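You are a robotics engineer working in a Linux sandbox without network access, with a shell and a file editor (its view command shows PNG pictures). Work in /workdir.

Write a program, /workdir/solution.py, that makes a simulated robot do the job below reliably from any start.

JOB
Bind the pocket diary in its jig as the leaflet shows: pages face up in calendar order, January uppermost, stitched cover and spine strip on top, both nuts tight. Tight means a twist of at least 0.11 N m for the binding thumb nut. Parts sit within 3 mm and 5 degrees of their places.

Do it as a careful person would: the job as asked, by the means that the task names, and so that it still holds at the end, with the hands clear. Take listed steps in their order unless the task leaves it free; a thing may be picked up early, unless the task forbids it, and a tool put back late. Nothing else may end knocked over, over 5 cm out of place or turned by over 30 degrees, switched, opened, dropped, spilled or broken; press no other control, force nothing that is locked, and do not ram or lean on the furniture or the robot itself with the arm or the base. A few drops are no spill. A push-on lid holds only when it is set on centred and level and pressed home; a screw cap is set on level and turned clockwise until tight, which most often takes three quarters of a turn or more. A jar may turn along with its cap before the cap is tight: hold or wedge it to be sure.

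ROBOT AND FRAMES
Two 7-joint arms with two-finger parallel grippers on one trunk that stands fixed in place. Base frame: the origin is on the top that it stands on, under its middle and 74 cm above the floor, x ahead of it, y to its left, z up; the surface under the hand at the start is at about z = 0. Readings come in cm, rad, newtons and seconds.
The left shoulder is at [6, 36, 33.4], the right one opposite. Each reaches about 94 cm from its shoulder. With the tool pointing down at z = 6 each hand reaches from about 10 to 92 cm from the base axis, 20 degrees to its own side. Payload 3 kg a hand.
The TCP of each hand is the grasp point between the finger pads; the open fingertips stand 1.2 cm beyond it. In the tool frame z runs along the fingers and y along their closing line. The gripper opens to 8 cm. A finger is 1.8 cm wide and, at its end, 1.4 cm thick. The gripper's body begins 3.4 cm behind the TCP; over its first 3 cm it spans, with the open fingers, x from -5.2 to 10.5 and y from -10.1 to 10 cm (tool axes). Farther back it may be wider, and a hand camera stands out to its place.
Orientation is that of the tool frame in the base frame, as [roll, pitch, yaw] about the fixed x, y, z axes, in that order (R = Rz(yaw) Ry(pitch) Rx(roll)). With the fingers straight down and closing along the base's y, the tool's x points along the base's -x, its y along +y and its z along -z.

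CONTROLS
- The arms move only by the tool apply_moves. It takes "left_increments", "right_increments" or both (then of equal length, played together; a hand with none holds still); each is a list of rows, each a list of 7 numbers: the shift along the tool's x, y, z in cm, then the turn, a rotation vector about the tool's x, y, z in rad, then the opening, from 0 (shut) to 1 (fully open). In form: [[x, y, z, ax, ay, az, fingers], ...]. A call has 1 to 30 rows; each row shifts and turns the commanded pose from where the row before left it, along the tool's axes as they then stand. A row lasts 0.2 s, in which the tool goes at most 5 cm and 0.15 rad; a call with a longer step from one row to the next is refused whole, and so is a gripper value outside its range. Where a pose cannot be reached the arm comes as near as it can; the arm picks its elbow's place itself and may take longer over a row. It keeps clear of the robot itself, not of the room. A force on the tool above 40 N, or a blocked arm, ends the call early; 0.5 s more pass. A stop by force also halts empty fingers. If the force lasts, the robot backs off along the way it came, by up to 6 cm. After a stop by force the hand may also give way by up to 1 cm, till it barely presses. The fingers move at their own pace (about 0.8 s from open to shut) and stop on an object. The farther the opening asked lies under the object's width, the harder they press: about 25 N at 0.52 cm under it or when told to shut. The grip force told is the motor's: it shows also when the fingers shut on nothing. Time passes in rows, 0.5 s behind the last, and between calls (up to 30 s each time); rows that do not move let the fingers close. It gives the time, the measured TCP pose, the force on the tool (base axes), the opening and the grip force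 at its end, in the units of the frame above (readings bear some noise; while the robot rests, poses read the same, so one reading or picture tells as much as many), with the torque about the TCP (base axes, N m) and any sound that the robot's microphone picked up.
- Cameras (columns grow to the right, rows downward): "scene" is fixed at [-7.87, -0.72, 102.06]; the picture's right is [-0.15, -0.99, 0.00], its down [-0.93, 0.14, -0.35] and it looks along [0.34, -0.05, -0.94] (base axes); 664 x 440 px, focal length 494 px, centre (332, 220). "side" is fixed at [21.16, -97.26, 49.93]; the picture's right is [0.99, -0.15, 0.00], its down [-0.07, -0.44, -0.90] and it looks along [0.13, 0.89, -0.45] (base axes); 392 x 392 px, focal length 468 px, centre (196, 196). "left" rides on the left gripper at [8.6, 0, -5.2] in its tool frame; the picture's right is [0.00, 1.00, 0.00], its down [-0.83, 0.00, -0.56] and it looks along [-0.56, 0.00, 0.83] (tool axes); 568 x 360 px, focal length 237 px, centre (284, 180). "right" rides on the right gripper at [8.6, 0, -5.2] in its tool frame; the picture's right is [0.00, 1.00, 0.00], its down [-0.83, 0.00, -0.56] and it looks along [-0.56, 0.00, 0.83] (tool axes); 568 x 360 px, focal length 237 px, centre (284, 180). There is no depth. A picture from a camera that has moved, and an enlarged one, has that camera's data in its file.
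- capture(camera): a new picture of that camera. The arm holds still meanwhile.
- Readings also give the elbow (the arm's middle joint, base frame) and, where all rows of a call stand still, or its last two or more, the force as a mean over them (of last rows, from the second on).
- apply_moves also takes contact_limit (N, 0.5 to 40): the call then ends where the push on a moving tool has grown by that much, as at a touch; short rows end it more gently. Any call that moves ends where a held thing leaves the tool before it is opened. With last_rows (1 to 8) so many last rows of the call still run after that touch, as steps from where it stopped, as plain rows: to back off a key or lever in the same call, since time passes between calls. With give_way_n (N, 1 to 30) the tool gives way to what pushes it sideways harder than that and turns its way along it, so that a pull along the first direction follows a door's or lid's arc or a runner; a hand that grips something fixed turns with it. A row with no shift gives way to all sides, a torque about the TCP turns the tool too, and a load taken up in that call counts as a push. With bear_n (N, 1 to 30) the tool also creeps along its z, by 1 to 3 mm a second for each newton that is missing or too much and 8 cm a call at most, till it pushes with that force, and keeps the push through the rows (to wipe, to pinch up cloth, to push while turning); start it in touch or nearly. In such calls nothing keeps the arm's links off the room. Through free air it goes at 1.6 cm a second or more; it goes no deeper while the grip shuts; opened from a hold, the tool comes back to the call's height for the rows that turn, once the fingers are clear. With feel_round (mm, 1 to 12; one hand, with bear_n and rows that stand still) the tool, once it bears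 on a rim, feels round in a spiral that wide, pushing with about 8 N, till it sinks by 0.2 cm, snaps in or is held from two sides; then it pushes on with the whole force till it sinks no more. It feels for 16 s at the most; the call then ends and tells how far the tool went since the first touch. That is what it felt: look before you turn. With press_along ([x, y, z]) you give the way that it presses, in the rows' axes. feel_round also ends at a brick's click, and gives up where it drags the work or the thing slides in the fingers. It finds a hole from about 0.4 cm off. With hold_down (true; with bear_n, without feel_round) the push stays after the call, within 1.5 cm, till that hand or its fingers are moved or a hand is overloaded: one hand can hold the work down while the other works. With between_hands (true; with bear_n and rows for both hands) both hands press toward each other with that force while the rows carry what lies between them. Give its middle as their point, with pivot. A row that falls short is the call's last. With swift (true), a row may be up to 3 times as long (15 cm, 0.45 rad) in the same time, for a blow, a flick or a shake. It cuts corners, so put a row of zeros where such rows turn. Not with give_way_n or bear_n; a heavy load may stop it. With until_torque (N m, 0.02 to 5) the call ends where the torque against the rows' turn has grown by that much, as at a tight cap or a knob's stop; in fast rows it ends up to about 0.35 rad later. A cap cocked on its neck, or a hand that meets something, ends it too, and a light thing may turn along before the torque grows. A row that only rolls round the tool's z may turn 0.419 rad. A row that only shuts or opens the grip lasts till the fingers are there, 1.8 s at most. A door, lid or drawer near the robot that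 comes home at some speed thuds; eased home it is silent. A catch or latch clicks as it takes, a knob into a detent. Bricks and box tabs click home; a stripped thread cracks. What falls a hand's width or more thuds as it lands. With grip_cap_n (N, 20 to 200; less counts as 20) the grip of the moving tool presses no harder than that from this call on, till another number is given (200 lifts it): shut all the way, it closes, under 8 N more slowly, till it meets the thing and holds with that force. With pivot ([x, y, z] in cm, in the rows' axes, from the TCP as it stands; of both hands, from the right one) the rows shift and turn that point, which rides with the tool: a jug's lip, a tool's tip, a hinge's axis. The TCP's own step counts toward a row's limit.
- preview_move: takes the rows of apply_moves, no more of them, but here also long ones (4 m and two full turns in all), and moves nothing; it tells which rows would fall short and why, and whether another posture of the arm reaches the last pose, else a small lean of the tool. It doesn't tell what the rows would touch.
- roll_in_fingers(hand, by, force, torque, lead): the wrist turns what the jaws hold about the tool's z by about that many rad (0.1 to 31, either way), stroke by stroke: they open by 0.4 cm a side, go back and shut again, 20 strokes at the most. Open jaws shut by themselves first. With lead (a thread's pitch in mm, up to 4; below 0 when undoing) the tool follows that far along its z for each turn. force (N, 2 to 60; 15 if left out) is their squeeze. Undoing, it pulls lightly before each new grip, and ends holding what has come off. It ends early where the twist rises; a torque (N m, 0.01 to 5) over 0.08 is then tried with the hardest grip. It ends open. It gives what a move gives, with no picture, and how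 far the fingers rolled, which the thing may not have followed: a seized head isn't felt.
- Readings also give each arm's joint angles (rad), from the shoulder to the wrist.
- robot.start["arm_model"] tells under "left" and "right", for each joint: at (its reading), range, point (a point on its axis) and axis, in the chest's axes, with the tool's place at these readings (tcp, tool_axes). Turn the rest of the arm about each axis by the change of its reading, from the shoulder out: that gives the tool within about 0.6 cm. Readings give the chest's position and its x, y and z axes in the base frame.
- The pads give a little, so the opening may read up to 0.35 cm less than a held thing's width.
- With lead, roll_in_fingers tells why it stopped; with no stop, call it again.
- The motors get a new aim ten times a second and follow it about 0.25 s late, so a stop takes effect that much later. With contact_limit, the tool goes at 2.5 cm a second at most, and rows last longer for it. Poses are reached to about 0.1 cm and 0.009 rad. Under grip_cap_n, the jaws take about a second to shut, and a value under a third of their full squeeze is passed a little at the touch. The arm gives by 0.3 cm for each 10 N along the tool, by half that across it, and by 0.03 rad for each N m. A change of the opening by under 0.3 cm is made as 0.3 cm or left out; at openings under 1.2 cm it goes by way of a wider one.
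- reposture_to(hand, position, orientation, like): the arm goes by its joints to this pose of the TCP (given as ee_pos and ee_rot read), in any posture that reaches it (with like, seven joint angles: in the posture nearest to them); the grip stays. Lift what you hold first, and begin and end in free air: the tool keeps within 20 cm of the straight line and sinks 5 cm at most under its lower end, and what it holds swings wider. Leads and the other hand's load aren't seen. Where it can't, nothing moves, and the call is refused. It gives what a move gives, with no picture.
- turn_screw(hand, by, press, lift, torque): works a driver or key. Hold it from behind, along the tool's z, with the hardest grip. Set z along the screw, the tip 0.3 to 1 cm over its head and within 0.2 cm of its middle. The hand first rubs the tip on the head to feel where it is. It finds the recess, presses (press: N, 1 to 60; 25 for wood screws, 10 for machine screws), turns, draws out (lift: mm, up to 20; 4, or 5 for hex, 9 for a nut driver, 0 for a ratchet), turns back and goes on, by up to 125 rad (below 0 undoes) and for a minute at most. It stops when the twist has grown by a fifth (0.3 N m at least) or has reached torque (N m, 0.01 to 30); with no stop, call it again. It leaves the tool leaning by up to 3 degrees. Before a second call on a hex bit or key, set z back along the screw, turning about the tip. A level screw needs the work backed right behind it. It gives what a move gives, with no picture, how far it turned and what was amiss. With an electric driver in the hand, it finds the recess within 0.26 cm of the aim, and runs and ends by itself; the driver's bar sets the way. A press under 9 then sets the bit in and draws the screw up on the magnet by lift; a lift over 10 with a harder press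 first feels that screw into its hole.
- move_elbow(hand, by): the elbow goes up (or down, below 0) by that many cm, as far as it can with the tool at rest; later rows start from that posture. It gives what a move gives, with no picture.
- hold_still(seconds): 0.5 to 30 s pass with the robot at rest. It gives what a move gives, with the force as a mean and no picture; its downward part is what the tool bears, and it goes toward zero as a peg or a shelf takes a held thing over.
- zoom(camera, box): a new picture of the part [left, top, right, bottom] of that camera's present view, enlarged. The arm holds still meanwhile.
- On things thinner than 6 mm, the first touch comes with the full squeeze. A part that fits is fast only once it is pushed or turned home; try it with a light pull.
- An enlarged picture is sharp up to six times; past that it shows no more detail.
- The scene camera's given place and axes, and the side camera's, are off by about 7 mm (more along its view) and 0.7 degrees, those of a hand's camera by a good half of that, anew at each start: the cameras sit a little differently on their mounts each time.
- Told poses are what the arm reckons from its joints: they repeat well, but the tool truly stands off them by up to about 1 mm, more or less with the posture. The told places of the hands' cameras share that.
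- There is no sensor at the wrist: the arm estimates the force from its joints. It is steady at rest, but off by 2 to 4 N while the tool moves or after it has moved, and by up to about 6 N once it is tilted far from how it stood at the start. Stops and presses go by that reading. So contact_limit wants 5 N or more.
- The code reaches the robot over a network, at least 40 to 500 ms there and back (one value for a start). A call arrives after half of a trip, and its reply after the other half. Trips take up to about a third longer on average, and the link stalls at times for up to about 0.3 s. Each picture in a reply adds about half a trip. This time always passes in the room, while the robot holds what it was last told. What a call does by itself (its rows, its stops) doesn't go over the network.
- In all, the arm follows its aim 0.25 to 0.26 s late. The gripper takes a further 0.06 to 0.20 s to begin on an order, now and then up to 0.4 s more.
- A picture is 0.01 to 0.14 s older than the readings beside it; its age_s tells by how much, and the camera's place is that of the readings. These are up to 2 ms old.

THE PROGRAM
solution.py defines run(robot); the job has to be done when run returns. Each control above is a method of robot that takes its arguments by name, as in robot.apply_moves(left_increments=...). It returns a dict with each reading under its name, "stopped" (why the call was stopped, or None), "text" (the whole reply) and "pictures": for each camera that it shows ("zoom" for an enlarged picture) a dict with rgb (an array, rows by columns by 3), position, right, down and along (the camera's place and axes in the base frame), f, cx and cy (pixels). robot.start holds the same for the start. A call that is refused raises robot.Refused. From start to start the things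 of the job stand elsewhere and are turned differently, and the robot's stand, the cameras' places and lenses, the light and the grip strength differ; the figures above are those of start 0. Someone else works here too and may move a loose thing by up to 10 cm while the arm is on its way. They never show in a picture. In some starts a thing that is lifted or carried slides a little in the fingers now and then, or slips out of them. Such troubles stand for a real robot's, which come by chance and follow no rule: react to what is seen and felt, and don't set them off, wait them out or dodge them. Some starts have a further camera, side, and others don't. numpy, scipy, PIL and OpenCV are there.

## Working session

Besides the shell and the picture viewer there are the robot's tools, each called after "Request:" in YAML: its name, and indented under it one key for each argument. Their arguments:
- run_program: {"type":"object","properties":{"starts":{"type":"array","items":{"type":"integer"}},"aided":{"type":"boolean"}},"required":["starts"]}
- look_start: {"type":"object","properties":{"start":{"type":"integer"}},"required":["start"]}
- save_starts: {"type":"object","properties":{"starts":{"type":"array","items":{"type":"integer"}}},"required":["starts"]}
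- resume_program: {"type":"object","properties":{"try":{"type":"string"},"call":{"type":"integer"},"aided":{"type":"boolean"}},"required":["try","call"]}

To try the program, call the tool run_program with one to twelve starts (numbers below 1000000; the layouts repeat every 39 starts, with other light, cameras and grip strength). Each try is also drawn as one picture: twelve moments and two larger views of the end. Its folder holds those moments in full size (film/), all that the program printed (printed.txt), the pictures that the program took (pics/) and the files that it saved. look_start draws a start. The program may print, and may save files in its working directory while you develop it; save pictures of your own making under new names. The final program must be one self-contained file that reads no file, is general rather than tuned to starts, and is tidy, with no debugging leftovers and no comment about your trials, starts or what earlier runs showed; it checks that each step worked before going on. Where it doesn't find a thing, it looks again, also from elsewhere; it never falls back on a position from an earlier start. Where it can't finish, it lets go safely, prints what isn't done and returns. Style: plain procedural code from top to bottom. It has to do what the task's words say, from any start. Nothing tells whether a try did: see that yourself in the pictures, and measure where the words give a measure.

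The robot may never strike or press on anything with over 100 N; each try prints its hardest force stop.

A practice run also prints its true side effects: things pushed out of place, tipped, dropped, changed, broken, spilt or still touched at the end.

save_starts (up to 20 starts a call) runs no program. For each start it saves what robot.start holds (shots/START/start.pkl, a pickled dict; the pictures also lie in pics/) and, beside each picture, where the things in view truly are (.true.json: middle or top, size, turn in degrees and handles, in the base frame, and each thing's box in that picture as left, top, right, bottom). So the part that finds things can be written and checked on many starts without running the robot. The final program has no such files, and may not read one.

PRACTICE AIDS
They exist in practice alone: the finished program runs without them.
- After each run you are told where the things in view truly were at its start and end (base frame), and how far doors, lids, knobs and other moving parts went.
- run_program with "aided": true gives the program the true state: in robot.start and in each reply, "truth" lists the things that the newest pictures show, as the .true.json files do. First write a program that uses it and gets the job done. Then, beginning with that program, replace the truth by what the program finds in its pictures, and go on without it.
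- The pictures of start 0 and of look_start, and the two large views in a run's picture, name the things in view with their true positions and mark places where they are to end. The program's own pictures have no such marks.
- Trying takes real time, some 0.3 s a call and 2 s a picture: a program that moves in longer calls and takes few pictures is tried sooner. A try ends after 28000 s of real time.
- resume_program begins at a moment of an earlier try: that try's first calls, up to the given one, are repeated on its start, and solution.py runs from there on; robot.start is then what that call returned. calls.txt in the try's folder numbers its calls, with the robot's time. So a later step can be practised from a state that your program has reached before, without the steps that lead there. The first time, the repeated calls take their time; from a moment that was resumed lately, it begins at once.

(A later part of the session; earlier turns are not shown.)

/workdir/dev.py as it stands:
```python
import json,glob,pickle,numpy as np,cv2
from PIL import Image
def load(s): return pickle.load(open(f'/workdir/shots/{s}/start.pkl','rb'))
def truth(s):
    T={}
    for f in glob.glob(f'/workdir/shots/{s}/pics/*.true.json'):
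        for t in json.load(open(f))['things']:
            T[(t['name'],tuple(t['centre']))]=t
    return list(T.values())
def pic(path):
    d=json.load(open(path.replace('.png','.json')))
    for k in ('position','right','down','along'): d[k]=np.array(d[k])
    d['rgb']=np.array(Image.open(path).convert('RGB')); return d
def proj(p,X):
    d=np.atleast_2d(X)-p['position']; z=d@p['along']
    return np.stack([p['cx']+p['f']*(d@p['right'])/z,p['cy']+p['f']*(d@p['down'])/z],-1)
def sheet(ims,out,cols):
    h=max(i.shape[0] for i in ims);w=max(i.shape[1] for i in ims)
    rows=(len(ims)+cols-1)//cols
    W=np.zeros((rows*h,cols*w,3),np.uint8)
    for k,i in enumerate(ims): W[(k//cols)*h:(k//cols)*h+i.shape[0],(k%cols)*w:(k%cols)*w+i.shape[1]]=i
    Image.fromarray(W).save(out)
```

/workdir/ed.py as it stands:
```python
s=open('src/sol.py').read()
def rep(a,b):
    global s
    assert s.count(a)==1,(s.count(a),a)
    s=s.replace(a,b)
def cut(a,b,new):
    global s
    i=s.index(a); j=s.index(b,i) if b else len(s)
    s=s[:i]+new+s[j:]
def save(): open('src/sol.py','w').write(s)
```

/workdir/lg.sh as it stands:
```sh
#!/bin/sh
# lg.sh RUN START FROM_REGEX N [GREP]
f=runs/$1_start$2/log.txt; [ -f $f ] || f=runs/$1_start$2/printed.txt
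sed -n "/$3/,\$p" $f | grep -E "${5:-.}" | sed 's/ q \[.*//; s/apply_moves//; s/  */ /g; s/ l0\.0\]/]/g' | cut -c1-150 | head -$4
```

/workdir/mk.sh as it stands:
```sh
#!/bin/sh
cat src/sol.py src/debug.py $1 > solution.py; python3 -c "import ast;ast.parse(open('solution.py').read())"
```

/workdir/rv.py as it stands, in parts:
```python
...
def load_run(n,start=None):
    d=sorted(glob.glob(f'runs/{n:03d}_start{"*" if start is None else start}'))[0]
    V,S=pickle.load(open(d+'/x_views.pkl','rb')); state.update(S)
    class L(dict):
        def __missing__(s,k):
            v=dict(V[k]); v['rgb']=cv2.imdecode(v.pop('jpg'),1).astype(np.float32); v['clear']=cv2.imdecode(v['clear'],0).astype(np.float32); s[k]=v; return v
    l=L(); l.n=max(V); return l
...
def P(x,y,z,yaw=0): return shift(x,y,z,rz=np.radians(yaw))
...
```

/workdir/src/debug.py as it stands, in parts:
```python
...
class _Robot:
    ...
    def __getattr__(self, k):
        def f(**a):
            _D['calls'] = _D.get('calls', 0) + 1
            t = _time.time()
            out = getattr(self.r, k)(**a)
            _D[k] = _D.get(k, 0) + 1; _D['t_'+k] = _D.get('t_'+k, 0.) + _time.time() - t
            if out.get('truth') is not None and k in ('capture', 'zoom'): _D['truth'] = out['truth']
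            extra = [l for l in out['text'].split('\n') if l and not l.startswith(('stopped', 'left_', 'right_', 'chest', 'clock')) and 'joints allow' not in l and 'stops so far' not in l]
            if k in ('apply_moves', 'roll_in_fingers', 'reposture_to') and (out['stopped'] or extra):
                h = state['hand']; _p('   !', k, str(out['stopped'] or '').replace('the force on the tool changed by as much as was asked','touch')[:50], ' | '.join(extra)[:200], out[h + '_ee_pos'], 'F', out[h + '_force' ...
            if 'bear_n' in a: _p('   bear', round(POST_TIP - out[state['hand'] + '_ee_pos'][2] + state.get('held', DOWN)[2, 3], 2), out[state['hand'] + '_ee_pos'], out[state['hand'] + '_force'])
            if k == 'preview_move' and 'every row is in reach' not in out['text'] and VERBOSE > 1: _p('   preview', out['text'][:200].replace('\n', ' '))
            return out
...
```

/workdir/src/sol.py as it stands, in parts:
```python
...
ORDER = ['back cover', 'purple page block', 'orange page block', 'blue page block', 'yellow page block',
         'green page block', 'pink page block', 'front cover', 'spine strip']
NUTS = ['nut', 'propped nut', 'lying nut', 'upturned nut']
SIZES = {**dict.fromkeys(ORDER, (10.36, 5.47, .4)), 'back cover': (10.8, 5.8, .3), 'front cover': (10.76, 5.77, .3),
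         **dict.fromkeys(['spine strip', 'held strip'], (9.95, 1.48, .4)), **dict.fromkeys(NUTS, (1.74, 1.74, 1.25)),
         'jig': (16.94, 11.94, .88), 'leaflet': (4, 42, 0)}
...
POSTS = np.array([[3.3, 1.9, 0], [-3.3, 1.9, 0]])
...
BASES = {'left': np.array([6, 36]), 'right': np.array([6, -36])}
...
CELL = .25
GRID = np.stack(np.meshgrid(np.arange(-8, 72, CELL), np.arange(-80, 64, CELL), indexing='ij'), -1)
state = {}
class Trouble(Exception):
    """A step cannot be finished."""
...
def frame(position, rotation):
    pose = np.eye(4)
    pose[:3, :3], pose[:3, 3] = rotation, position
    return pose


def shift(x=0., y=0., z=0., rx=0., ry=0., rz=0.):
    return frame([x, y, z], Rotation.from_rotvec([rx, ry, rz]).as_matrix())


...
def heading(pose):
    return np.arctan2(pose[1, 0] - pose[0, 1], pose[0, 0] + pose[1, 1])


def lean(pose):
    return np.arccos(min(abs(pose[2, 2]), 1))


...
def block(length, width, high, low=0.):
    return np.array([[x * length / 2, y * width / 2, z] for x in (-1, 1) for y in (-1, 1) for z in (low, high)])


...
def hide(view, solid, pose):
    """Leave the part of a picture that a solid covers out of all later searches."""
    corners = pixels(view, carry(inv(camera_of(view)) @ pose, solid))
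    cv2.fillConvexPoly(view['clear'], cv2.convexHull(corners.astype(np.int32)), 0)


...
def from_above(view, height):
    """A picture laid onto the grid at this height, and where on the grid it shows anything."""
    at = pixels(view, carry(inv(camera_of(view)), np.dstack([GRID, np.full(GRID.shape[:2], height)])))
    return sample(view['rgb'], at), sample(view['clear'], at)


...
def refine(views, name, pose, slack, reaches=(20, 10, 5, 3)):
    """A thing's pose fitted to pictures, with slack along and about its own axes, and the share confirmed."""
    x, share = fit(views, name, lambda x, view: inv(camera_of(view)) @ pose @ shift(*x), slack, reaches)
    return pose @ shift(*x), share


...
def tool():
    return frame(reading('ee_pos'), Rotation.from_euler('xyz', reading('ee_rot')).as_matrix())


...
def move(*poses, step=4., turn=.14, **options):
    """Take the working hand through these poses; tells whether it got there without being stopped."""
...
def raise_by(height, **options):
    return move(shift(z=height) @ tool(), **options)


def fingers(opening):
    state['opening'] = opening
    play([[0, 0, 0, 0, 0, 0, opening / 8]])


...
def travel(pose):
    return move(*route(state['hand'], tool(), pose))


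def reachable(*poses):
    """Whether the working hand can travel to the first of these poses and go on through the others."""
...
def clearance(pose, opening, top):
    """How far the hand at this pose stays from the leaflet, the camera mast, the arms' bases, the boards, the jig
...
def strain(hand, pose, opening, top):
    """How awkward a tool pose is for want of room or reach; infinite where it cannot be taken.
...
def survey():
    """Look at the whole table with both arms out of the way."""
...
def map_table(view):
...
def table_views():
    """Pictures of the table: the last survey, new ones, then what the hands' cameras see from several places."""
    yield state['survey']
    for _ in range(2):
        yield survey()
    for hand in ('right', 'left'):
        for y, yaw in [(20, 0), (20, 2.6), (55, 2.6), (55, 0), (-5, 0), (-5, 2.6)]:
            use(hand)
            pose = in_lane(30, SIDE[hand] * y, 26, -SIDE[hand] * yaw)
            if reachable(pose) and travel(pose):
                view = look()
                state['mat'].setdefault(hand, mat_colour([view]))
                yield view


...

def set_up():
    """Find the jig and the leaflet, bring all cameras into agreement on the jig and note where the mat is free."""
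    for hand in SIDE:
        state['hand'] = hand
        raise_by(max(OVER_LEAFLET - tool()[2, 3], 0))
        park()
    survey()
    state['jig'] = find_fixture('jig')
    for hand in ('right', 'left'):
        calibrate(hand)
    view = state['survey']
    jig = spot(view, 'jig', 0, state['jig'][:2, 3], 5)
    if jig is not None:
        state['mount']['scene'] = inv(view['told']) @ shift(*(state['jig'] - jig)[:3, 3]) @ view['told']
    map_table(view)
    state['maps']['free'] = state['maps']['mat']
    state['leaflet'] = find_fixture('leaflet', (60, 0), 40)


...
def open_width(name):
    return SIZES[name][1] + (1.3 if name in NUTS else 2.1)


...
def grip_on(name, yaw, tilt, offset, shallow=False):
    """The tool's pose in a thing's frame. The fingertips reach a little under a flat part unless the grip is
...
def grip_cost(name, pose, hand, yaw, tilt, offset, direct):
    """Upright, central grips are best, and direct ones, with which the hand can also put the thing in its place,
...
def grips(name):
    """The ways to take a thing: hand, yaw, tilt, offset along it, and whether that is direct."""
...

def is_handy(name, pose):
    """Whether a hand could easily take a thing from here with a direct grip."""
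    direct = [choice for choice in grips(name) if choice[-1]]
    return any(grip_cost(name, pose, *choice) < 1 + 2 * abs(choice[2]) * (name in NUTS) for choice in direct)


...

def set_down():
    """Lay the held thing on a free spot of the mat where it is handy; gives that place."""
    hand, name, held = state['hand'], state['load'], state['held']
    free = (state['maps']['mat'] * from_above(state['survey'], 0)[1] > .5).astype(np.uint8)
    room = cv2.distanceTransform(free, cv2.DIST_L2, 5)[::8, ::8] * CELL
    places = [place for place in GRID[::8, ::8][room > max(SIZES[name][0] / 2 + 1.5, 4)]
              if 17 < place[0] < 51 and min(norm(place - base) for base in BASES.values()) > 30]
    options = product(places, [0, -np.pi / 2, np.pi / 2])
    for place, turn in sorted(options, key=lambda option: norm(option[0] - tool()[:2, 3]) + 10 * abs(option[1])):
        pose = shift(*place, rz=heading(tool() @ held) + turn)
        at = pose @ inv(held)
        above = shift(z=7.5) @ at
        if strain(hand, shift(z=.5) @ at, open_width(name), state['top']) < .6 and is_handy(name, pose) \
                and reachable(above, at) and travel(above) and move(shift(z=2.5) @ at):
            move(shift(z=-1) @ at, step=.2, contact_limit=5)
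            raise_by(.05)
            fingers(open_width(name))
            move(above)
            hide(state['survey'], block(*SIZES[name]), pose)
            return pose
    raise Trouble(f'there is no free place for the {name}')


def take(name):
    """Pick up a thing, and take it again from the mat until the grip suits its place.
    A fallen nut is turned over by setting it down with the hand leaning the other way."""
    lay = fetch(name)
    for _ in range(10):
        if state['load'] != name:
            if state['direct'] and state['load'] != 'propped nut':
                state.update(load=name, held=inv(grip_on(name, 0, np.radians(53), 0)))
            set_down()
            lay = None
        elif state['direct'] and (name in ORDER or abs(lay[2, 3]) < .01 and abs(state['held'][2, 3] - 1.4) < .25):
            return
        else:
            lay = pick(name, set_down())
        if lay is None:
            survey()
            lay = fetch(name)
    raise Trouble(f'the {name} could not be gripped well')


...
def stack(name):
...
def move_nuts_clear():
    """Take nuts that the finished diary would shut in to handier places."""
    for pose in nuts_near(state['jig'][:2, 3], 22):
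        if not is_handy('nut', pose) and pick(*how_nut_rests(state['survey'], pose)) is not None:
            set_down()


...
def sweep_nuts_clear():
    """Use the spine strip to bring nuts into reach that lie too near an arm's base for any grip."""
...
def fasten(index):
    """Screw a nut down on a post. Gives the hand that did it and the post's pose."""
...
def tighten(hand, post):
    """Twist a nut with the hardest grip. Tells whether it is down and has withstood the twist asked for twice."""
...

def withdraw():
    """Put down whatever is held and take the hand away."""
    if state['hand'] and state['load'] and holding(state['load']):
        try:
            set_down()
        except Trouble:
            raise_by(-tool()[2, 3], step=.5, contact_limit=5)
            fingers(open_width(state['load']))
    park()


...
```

```bash
cd /workdir; tail -1 runs/070_start1006/log.txt | cut -c1-400; ./lg.sh 070 1006 'stack front' 200 | sed -n '/is_seated/,$p' | head -70
```

```text
821s c490  real 1260 {'n': 120, 't0': 1798177638, 'depth': 0, 'calls': 490, 'apply_moves': 320, 't_apply_moves': 815, 'reposture_to': 18, 't_reposture_to': 84, 'capture': 114, 't_capture': 122, 'preview_move': 28, 't_preview_move': 33, 'zoom': 6, 't_zoom': 7, 'roll_in_fingers': 4, 't_roll_in_fingers': 128} cpu 74
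348s c249 = is_seated True
348s c249 = stack None
348s c249 spot v1 nut None 
348s c249 spot v1 nut None 
348s c249 spot v1 nut None 
348s c249 spot v1 nut None 
348s c249 spot v1 nut None 
348s c249 spot v1 nut None 
348s c249 spot v1 nut [10.75 -25.00 0.00 y0.0] T[11.1, -24.5] z0.0 y27 l0
348s c249 spot v1 nut None 
348s c249 survey
348s c250 ! head pan, tilt: [-0.134, 1.044] [39.98, 36.04, 20.19] F [-0.6, -0.1, 1.3] w 6.99 q 
353s c251 ! reposture_to head pan, tilt: [-0.134, 1.044] [5.02, 85.96, 35.01] F [-1.1, 0.1, 1.5] w 6.99
358s c252 = survey v93
358s c252 fetch spine strip ((right,0,0.84,2.30,False),(right,3.14,0.84,-2.30,False))
358s c252 spot v93 spine [33.75 -43.00 1.60 y0.0] T[33.5, -42.5] z1.6 y-1 l0
358s c252 pick spine strip [33.75 -43.00 1.60 y0.0] ((right,0,0.84,2.30,False),(right,3.14,0.84,-2.30,False))
358s c253 ! reposture_to head pan, tilt: [-0.134, 1.044] [39.94, -36.02, 20.01] F [-0.5, -1.5, -1.3] w 6.72
364s c254 grip right [ 0. 48.] (np.float64(2.3), False) previews 19
364s c255 ! head pan, tilt: [-0.134, 1.044] [44.78, -42.94, 9.9] F [1.7, -0.4, -2.0] w 3.62 q 
367s c256 spot v94 spine [33.25 -42.50 1.60 y0.0] T[33.5, -42.5] z1.6 y-1 l0
367s c256 refine (v94) spine ([33.39 -42.54 1.35 y-0.4 l0.3],0.99) d [ 0.14 -0.04 -0.25] T[33.5, -42.5] z1.6 y-1 l0
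367s c256 refine (v94) spine ([33.44 -42.54 1.60 y-0.4],0.95) d [ 0.05 -0. -0. ] T[33.5, -42.5] z1.6 y-1 l0
367s c256 share 0.95
367s c257 ! head pan, tilt: [-0.134, 1.044] [38.43, -42.62, 4.56] F [0.9, -1.6, 0.6] w 3.62 q 
372s c258 refine (v94,v95) spine ([33.49 -42.56 1.59 y-0.5 l1.0],1.00) d [ 0.05 -0.02 -0.01] T[33.5, -42.5] z1.6 y-1 l0
372s c258 refine (v94,v95) spine ([33.51 -42.56 1.60 y-0.5],1.00) d [ 0.02 0. -0. ] T[33.5, -42.5] z1.6 y-1 l0
372s c258 share 1.00
372s c259 ! head pan, tilt: [-0.134, 1.044] [36.14, -42.59, 2.45] F [2.1, -1.3, 1.4] w 3.62 q 
376s c260 ! head pan, tilt: [-0.134, 1.044] [36.14, -42.6, 2.45] F [1.0, -0.3, 0.6] w 1.43 q 
377s c260 fingers 0 -> 1.43 38.7 [36.14 -42.60 2.45 y-0.5 l48.0]
377s c260 = close_on True
377s c261 refine (v96) spine ([33.51 -42.60 1.60 y-0.7],1.00) d [ 0. -0.05 -0. ] T[33.5, -42.6] z1.6 y-1 l0
377s c262 ! head pan, tilt: [-0.134, 1.044] [36.1, -42.58, 3.5] F [-0.1, -1.5, 0.2] w 1.43 q 
378s c263 ! head pan, tilt: [-0.134, 1.044] [44.44, -42.67, 9.95] F [-0.3, -0.4, -0.9] w 1.43 q 
379s c263 = pick [33.51 -42.60 1.60 y-0.7]
379s c263 = fetch [33.51 -42.60 1.60 y-0.7]
379s c263 sweep [10.75 -25.00 0.00 y0.0]
379s c265 ! head pan, tilt: [-0.134, 1.044] [16.43, -17.44, 5.94] F [2.1, -1.3, -2.3] w 1.43 q 
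383s c266 ! head pan, tilt: [-0.134, 1.044] [15.41, -19.96, 2.23] F [2.2, 0.1, -3.0] w 1.43 q 
387s c267 refine (v97) held s ([14.48 -22.27 1.09 y67.0 l8.0],0.99) d [ 0. -0.01 0.08] T[14.4, -22.3] z0.3 y67 l8
387s c268 ! head pan, tilt: [-0.134, 1.044] [5.02, -15.55, 2.3] F [1.5, -1.7, 0.5] w 1.43 q 
393s c269 ! head pan, tilt: [-0.134, 1.044] [5.04, -15.59, 6.33] F [-0.2, -0.8, -1.7] w 1.43 q 
394s c269 = sweep None
394s c269 set_down
394s c271 ! head pan, tilt: [-0.134, 1.044] [49.1, -43.39, 8.1] F [-0.7, -2.2, -0.4] w 1.43 q 
398s c272 ! head pan, tilt: [-0.134, 1.044] [49.01, -43.55, 3.25] F [2.1, -2.0, -0.7] w 1.43 q 
400s c273 ! stopped in row 11 (right hand): touch; the command head pan, tilt: [-0.134, 1.044] [48.95, -43.53, 1.49] F [-0.3, -2.6, 1.0] w 1.43 q 
402s c274 ! head pan, tilt: [-0.134, 1.044] [48.95, -43.54, 1.49] F [-0.2, -2.7, 0.8] w 1.43 q 
403s c275 ! head pan, tilt: [-0.134, 1.044] [48.95, -43.53, 1.5] F [-1.3, -0.8, -0.6] w 3.62 q 
404s c275 fingers 3.58 -> 3.62 0.1 [48.95 -43.53 1.50 y66.7 l47.8]
404s c276 ! head pan, tilt: [-0.134, 1.044] [49.02, -43.68, 8.33] F [1.8, -1.9, -0.3] w 3.62 q 
405s c276 = set_down [48.00 -46.00 0.00 y66.5]
405s c276 survey
405s c277 ! head pan, tilt: [-0.134, 1.044] [40.02, -35.97, 19.97] F [0.7, -1.9, -1.6] w 3.62 q 
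409s c278 ! reposture_to head pan, tilt: [-0.134, 1.044] [4.99, -86.01, 34.97] F [0.7, -1.5, 0.0] w 3.62
414s c279 = survey v98
414s c279 spot v98 nut None 
414s c279 spot v98 nut None 
414s c279 spot v98 nut None 
414s c279 spot v98 nut None 
414s c279 stack spine strip
414s c279 fetch spine strip
414s c279 spot v98 spine [47.25 -45.25 1.60 y72.0] T[47.9, -45.9] z0.0 y69 l0
414s c279 pick spine strip [47.25 -45.25 1.60 y72.0] None
414s c280 ! reposture_to head pan, tilt: [-0.134, 1.044] [39.94, -36.05, 19.98] F [1.3, -1.5, -1.4] w 3.62
424s c281 grip right [0. 0.] (0, True) previews 22
424s c282 ! head pan, tilt: [-0.134, 1.044] [47.33, -45.16, 9.92] F [0.1, 0.2, -0.7] w 3.62 q 
427s c283 spot v99 spine [47.50 -47.00 1.60 y66.0] T[47.9, -45.9] z0.0 y69 l0
427s c283 refine (v99) spine ([47.90 -46.06 0.24 y69.0 l1.7],0.95) d [ 1.02 0.02 -1.36] T[47.9, -45.9] z0.0 y69 l0
```

```bash
cd /workdir && python3 - <<'EOF'
import cv2,numpy as np
a=[cv2.imread(f'runs/069_start1006/pics/{n}.png') for n in ('290_scene','299_right','306_right')]
a=[cv2.resize(i,(568,360)) for i in a]; a.append(a[0]*0)
cv2.imwrite('view/a.png',np.vstack([np.hstack(a[:2]),np.hstack(a[2:])]))
EOF
```

```text
(no output)
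```

View /workdir/view/a.png

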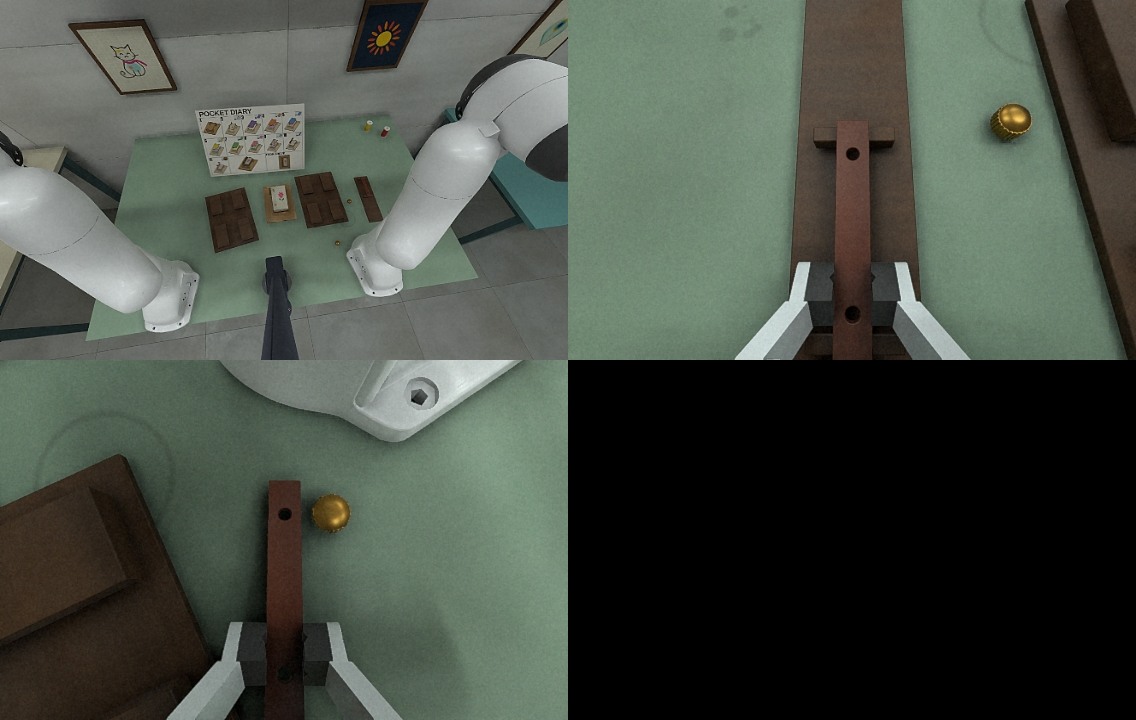

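```bash
cd /workdir && cat > /tmp/e.py <<'EOF'
exec(open('ed.py').read())
rep('''def is_handy(name, pose):
    """Whether a hand could easily take a thing from here with a direct grip."""
    direct = [choice for choice in grips(name) if choice[-1]]
    return any(grip_cost(name, pose, *choice) < 1 + 2 * abs(choice[2]) * (name in NUTS) for choice in direct)
''','''def is_handy(name, pose, effort=1):
    """Whether a hand could take a thing from here with a direct grip that costs no more than this effort."""
    direct = [choice for choice in grips(name) if choice[-1]]
    return any(grip_cost(name, pose, *choice) < effort + 2 * abs(choice[2]) * (name in NUTS) for choice in direct)
''')
cut('def set_down():','def take(name):','''def free_places():
    """Poses on the bare mat for the held thing, with room to lay it down and take it again; the handiest first."""
    name, held = state['load'], state['held']
    free = (state['maps']['mat'] * from_above(state['survey'], 0)[1] > .5).astype(np.uint8)
    room = cv2.distanceTransform(free, cv2.DIST_L2, 5)[::8, ::8] * CELL
    places = [place for place in GRID[::8, ::8][room > max(SIZES[name][0] / 2 + 1.5, 4)]
              if 17 < place[0] < 51 and min(norm(place - base) for base in BASES.values()) > 30]
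    options = sorted(product(places, np.radians(range(-180, 180, 45))),
                     key=lambda option: norm(option[0] - tool()[:2, 3]) + 10 * abs(option[1]))
    for effort, (place, turn) in product([1, 5], options):
        pose = shift(*place, rz=heading(tool() @ held) + turn)
        if strain(state['hand'], shift(z=.5) @ pose @ inv(held), open_width(name), state['top']) < .6 * effort \\
                and is_handy(name, pose, effort):
            yield pose


def set_down():
    """Lay the held thing on a free spot of the mat; gives that place."""
    name = state['load']
    for pose in free_places():
        at = pose @ inv(state['held'])
        above = shift(z=7.5) @ at
        if reachable(above, at) and travel(above) and move(shift(z=2.5) @ at):
            move(shift(z=-1) @ at, step=.2, contact_limit=5)
            raise_by(.05)
            fingers(open_width(name))
            move(above)
            hide(state['survey'], block(*SIZES[name]), pose)
            return pose
    raise Trouble(f'there is no free place for the {name}')


''')
save()
EOF
python3 /tmp/e.py; sed -n 1,40p rv.py; cat > t52.py <<'EOF'
import sys,time,itertools
exec(open('rv.py').read().split("if __name__")[0])
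def old_count(limit=3):
    hand, name, held = state['hand'], state['load'], state['held']
    free = (state['maps']['mat'] * from_above(state['survey'], 0)[1] > .5).astype(np.uint8)
    room = cv2.distanceTransform(free, cv2.DIST_L2, 5)[::8, ::8] * CELL
    places = [place for place in GRID[::8, ::8][room > max(SIZES[name][0] / 2 + 1.5, 4)]
              if 17 < place[0] < 51 and min(norm(place - base) for base in BASES.values()) > 30]
    n=0
    for place, turn in product(places, [0, -np.pi / 2, np.pi / 2]):
        pose = shift(*place, rz=heading(tool() @ held) + turn)
        if strain(hand, shift(z=.5) @ pose @ inv(held), open_width(name), state['top']) < .6 and is_handy(name, pose):
            n+=1
            if n>=limit: break
    return len(places),n
def one(a):
    global tool
    run,s=a
    V=load_run(run,s); v1=V[1]; v1['clear'][3:-3,3:-3]=1
    state['maps']={}; map_table(v1); state['survey']=v1; state['top']=5.6
    out=[]
    for name,hand,yaw,g in [('spine strip','right',66,(0,.84,2.3)),('spine strip','right',20,(0,.84,2.3)),('blue page block','left',0,(0,.7,0)),('blue page block','right',0,(np.pi,.7,2)),('back cover','left',0,(0,0,0)),('nut','left',0,(np.pi/2,.94,0)),('nut','right',0,(1,.94,0))]:
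        grip=grip_on(name,*g); T=P(20,-10,8,yaw)@grip
        state.update(hand=hand,load=name,held=inv(grip)); tool=lambda:T
        o=old_count(); t0=time.process_time(); L=list(itertools.islice(free_places(),3))
        out.append(f'{o[0]}:{o[1]}/{len(L)} {time.process_time()-t0:.0f}s')
    return s,round(state['jig'][1,3]),out
if __name__=='__main__':
    from multiprocessing import Pool
    with Pool(4) as p:
        for r in p.imap(one,[(70,1006)]+[(67,s) for s in range(245,257)]+[(59,s) for s in range(221,233)]): print(*r,flush=True)
EOF
nproc; timeout 500 python3 t52.py
```

```text
import pickle,sys,glob
exec(open('src/sol.py').read())
from dev import sheet,Image
np.set_printoptions(precision=3,suppress=True,linewidth=200)
def load_run(n,start=None):
    d=sorted(glob.glob(f'runs/{n:03d}_start{"*" if start is None else start}'))[0]
    V,S=pickle.load(open(d+'/x_views.pkl','rb')); state.update(S)
    class L(dict):
        def __missing__(s,k):
            v=dict(V[k]); v['rgb']=cv2.imdecode(v.pop('jpg'),1).astype(np.float32); v['clear']=cv2.imdecode(v['clear'],0).astype(np.float32); s[k]=v; return v
    l=L(); l.n=max(V); return l
def draw(v,name=None,pose=None,reach=3,k=2):
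    im=cv2.resize((v['rgb']*(.8+.2*v['clear'][...,None])).astype(np.uint8),None,fx=k,fy=k,interpolation=cv2.INTER_CUBIC)
    cv2.putText(im,str(v['n']),(5,22),0,.8,(255,255,0),2)
    if name is None: return im
    T=inv(camera_of(v))@pose
    for s,c in model_of(name):
        for u in outline(v,s,T)[1]: cv2.circle(im,tuple(np.round((u+.5)*k-.5).astype(int).tolist()),1,(0,255,255),-1)
        P,at,n,w=find_edges(v,s,c,T,reach)
        for u,ww in zip(at,w):
            if ww>.3: cv2.circle(im,tuple(np.round((u+.5)*k-.5).astype(int).tolist()),1,(255,0,0),-1)
    return im
def P(x,y,z,yaw=0): return shift(x,y,z,rz=np.radians(yaw))
if __name__=='__main__':
    V=load_run(int(sys.argv[1]),None if sys.argv[2]=='-' else sys.argv[2]); ids=[int(a) for a in sys.argv[3:]]
    sheet([draw(V[i],k=1) for i in ids],'view/a.png',min(3,len(ids)))
2
1006 -5 ['161:3/3 1s', '161:3/3 1s', '152:3/3 0s', '152:3/3 1s', '148:3/3 0s', '239:3/3 0s', '239:3/3 0s']
245 5 ['150:3/3 1s', '150:3/3 1s', '148:3/3 0s', '148:3/3 0s', '144:3/3 0s', '230:3/3 1s', '230:3/3 0s']
246 5 ['151:3/3 1s', '151:3/3 1s', '148:3/3 0s', '148:3/3 1s', '144:3/3 0s', '236:3/3 0s', '236:3/3 0s']
247 -5 ['273:3/3 0s', '273:3/3 0s', '262:3/3 0s', '262:3/3 0s', '256:3/3 0s', '363:3/3 0s', '363:3/3 0s']
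248 0 ['102:3/3 2s', '102:3/3 1s', '96:3/3 0s', '96:3/3 0s', '89:3/3 0s', '182:3/3 0s', '182:3/3 0s']
249 5 ['166:3/3 1s', '166:3/3 1s', '158:3/3 0s', '158:3/3 0s', '151:3/3 0s', '268:3/3 1s', '268:3/3 0s']
250 10 ['145:3/3 1s', '145:3/3 0s', '140:3/3 1s', '140:3/3 0s', '136:3/3 0s', '246:3/3 2s', '246:3/3 0s']
251 0 ['242:3/3 2s', '242:3/3 1s', '238:3/3 0s', '238:3/3 0s', '233:3/3 0s', '346:3/3 0s', '346:3/3 0s']
252 10 ['138:3/3 0s', '138:3/3 0s', '130:3/3 0s', '130:3/3 0s', '124:3/3 0s', '215:3/3 0s', '215:3/3 0s']
253 5 ['97:3/3 1s', '97:3/3 1s', '87:3/3 0s', '87:3/3 0s', '80:3/3 0s', '204:3/3 0s', '204:3/3 0s']
254 5 ['217:3/3 0s', '217:3/3 0s', '212:3/3 0s', '212:3/3 0s', '205:3/3 0s', '292:3/3 0s', '292:3/3 0s']
255 -5 ['229:3/3 2s', '229:3/3 1s', '224:3/3 0s', '224:3/3 0s', '216:3/3 0s', '323:3/3 0s', '323:3/3 1s']
256 -5 ['287:3/3 0s', '287:3/3 1s', '280:3/3 0s', '280:3/3 0s', '269:3/3 0s', '396:3/3 0s', '396:3/3 0s']
221 -5 ['180:3/3 2s', '180:3/3 1s', '172:3/3 0s', '172:3/3 0s', '160:3/3 0s', '310:3/3 0s', '310:3/3 1s']
222 15 ['127:3/3 2s', '127:3/3 1s', '121:3/3 0s', '121:3/3 0s', '117:3/3 0s', '205:3/3 0s', '205:3/3 0s']
223 -25 ['140:3/3 0s', '140:3/3 0s', '134:3/3 0s', '134:3/3 0s', '132:3/3 0s', '227:3/3 0s', '227:3/3 0s']
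224 -25 ['173:3/3 0s', '173:3/3 0s', '166:3/3 0s', '166:3/3 0s', '157:3/3 0s', '267:3/3 0s', '267:3/3 0s']
225 -5 ['206:3/3 1s', '206:3/3 1s', '200:3/3 0s', '200:3/3 0s', '193:3/3 0s', '328:3/3 0s', '328:3/3 0s']
226 -5 ['159:3/3 1s', '159:3/3 1s', '155:3/3 0s', '155:3/3 1s', '147:3/3 0s', '232:3/3 0s', '232:3/3 1s']
227 10 ['165:3/3 1s', '165:3/3 0s', '159:3/3 0s', '159:3/3 0s', '149:3/3 0s', '265:3/3 0s', '265:3/3 0s']
228 -25 ['217:3/3 0s', '217:3/3 0s', '212:3/3 0s', '212:3/3 0s', '201:3/3 0s', '296:3/3 0s', '296:3/3 0s']
229 5 ['99:3/3 1s', '99:3/3 1s', '91:3/3 1s', '91:3/3 1s', '87:3/3 0s', '165:3/3 1s', '165:3/3 0s']
230 -5 ['88:3/3 2s', '88:3/3 2s', '81:3/3 0s', '81:3/3 0s', '71:3/3 0s', '175:3/3 0s', '175:3/3 0s']
231 5 ['130:3/3 1s', '130:3/3 1s', '125:3/3 0s', '125:3/3 0s', '117:3/3 0s', '221:3/3 1s', '221:3/3 1s']
232 5 ['99:3/3 1s', '99:3/3 1s', '95:3/3 0s', '95:3/3 1s', '89:3/3 0s', '194:3/3 1s', '194:3/3 0s']
```

```bash
cd /workdir && cat > t53.py <<'EOF'
from t52 import *
import t52, json
V=load_run(70,1006); v=V[93]; v['clear'][3:-3,3:-3]=1
state['maps']={}; map_table(v); state['survey']=v; state['top']=5.6
name='spine strip'
ref=V[97]; T0=ref['tool']; cam=inv(T0)@ref['told']
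j=json.load(open('runs/069_start1006/pics/306_right.json'))
told=frame(j['position'],Rotation.from_matrix(np.transpose([j['right'],j['down'],j['along']])).as_matrix())
w=dict(ref,told=told,tool=told@inv(cam),rgb=cv2.imread('runs/069_start1006/pics/306_right.png')[...,::-1].astype(np.float32))
h0=inv(grip_on(name,0,np.radians(48),2.3))
for view in (ref,w):
    pose,share=refine([view],'held strip',view['tool']@h0,(1,.1,.5,.02,.2,.01),(10,5,3))
    held=inv(view['tool'])@pose
    print(share,inv(held)[:3,3],h0 is None or inv(h0)[:3,3],np.degrees(lean(held)),np.degrees(Rotation.from_matrix((inv(h0)@held)[:3,:3]).as_rotvec()))
    T=shift(-10.4,4.4,4)@view['tool']
    state.update(hand='right',load=name,held=held); t52.tool=lambda:T
    print(' clearance',clearance(shift(z=.5)@P(35,-58,0,90)@inv(held),3.58,5.6),'old',old_count(50),'new',[(p[:2,3],round(np.degrees(heading(p)))) for p in itertools.islice(free_places(),3)])
for tilt in (40,44,48,50,52,54,58):
    at=shift(z=.5)@P(35,-58,0,90)@grip_on(name,0,np.radians(tilt),2.3); print(tilt,clearance(at,3.58,5.6),strain('right',at,3.58,5.6))
EOF
python3 t53.py
```

```text
0.9844873850485074 [2.629 0.049 0.792] [2.672 0.    0.875] 47.718875915489626 [ 0.032  0.281 -0.027]
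 clearance 0.5367905290722746 old (163, 50) new [(array([ 46., -48.]), 67), (array([ 48., -46.]), 67), (array([ 42., -54.]), 67)]
0.9828588491800666 [2.696 0.052 0.718] [2.672 0.    0.875] 48.01445194683701 [ 0.039 -0.014  0.068]
 clearance 0.4273342389480489 old (163, 50) new [(array([ 46., -48.]), 67), (array([ 48., -46.]), 67), (array([ 40., -56.]), 67)]
40 1.6219560045633374 0.38264129973719996
44 1.10727650080689 0.4471724308439771
48 0.5881768371376238 0.4974613262683018
50 0.3277592535227307 1.5512360210635008
52 0.06718601493722498 4.116514261359186
54 -0.19322541026590812 13.506064754699906
58 -0.7122943193826143 inf
```

```bash
cd /workdir && cat > /tmp/e.py <<'EOF'
exec(open('ed.py').read())
rep('''    for effort, (place, turn) in product([1, 5], options):
        pose = shift(*place, rz=heading(tool() @ held) + turn)
        if strain(state['hand'], shift(z=.5) @ pose @ inv(held), open_width(name), state['top']) < .6 * effort \\
                and is_handy(name, pose, effort):
            yield pose
''','''    for (effort, above), (place, turn) in product([(1, .5), (3, .7), (5, 1.5)], options):
        pose = shift(*place, rz=heading(tool() @ held) + turn)
        at = shift(z=above) @ pose @ inv(held)
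        if strain(state['hand'], at, open_width(name), state['top']) < .6 * effort and is_handy(name, pose, effort):
            yield pose
''')
rep('''    """Pictures of the table: the last survey, new ones, then what the hands' cameras see from several places."""
    yield state['survey']
    for _ in range(2):
        yield survey()
''','''    """Pictures of the table: the last survey, new ones, of which one is offered again for its next best matches,
    then what the hands' cameras see from several places."""
    yield state['survey']
    yield survey()
    yield from [survey()] * 3
''')
cut('''    try:
        set_up()''','''    try:
        withdraw()''','''    missing = [*ORDER, 'two tight nuts']
    try:
        set_up()
        for name in ORDER:
            if name == ORDER[1]:
                move_nuts_clear()
            if name == ORDER[-1]:
                sweep_nuts_clear()
            stack(name)
            missing.remove(name)
        survey()
        nuts = [fasten(index) for index in range(len(POSTS))]
        if not all([tighten(hand, post) for hand, post in reversed(nuts)]):
            raise Trouble('a nut is not known to be down and tight')
        print('The diary is bound and both nuts are tight.')
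    except (Trouble, robot.Refused) as trouble:
        print(f"Not finished: {trouble}. The diary still lacks: {', '.join(missing)}.")
''')
save()
EOF
python3 /tmp/e.py; awk 'length>120{print FILENAME": "FNR": "length}' src/sol.py; python3 t53.py | head -4; sed -i "s/and 'joints allow' not in l/and 'head pan' not in l and 'joints allow' not in l/" src/debug.py; ./mk.sh
```

```text
0.9844873850485074 [2.629 0.049 0.792] [2.672 0.    0.875] 47.718875915489626 [ 0.032  0.281 -0.027]
 clearance 0.5367905290722746 old (163, 50) new [(array([ 46., -48.]), 67), (array([ 48., -46.]), 67), (array([ 42., -54.]), 67)]
0.9828588491800666 [2.696 0.052 0.718] [2.672 0.    0.875] 48.01445194683701 [ 0.039 -0.014  0.068]
 clearance 0.4273342389480489 old (163, 50) new [(array([ 46., -48.]), 67), (array([ 48., -46.]), 67), (array([ 40., -56.]), 67)]
```

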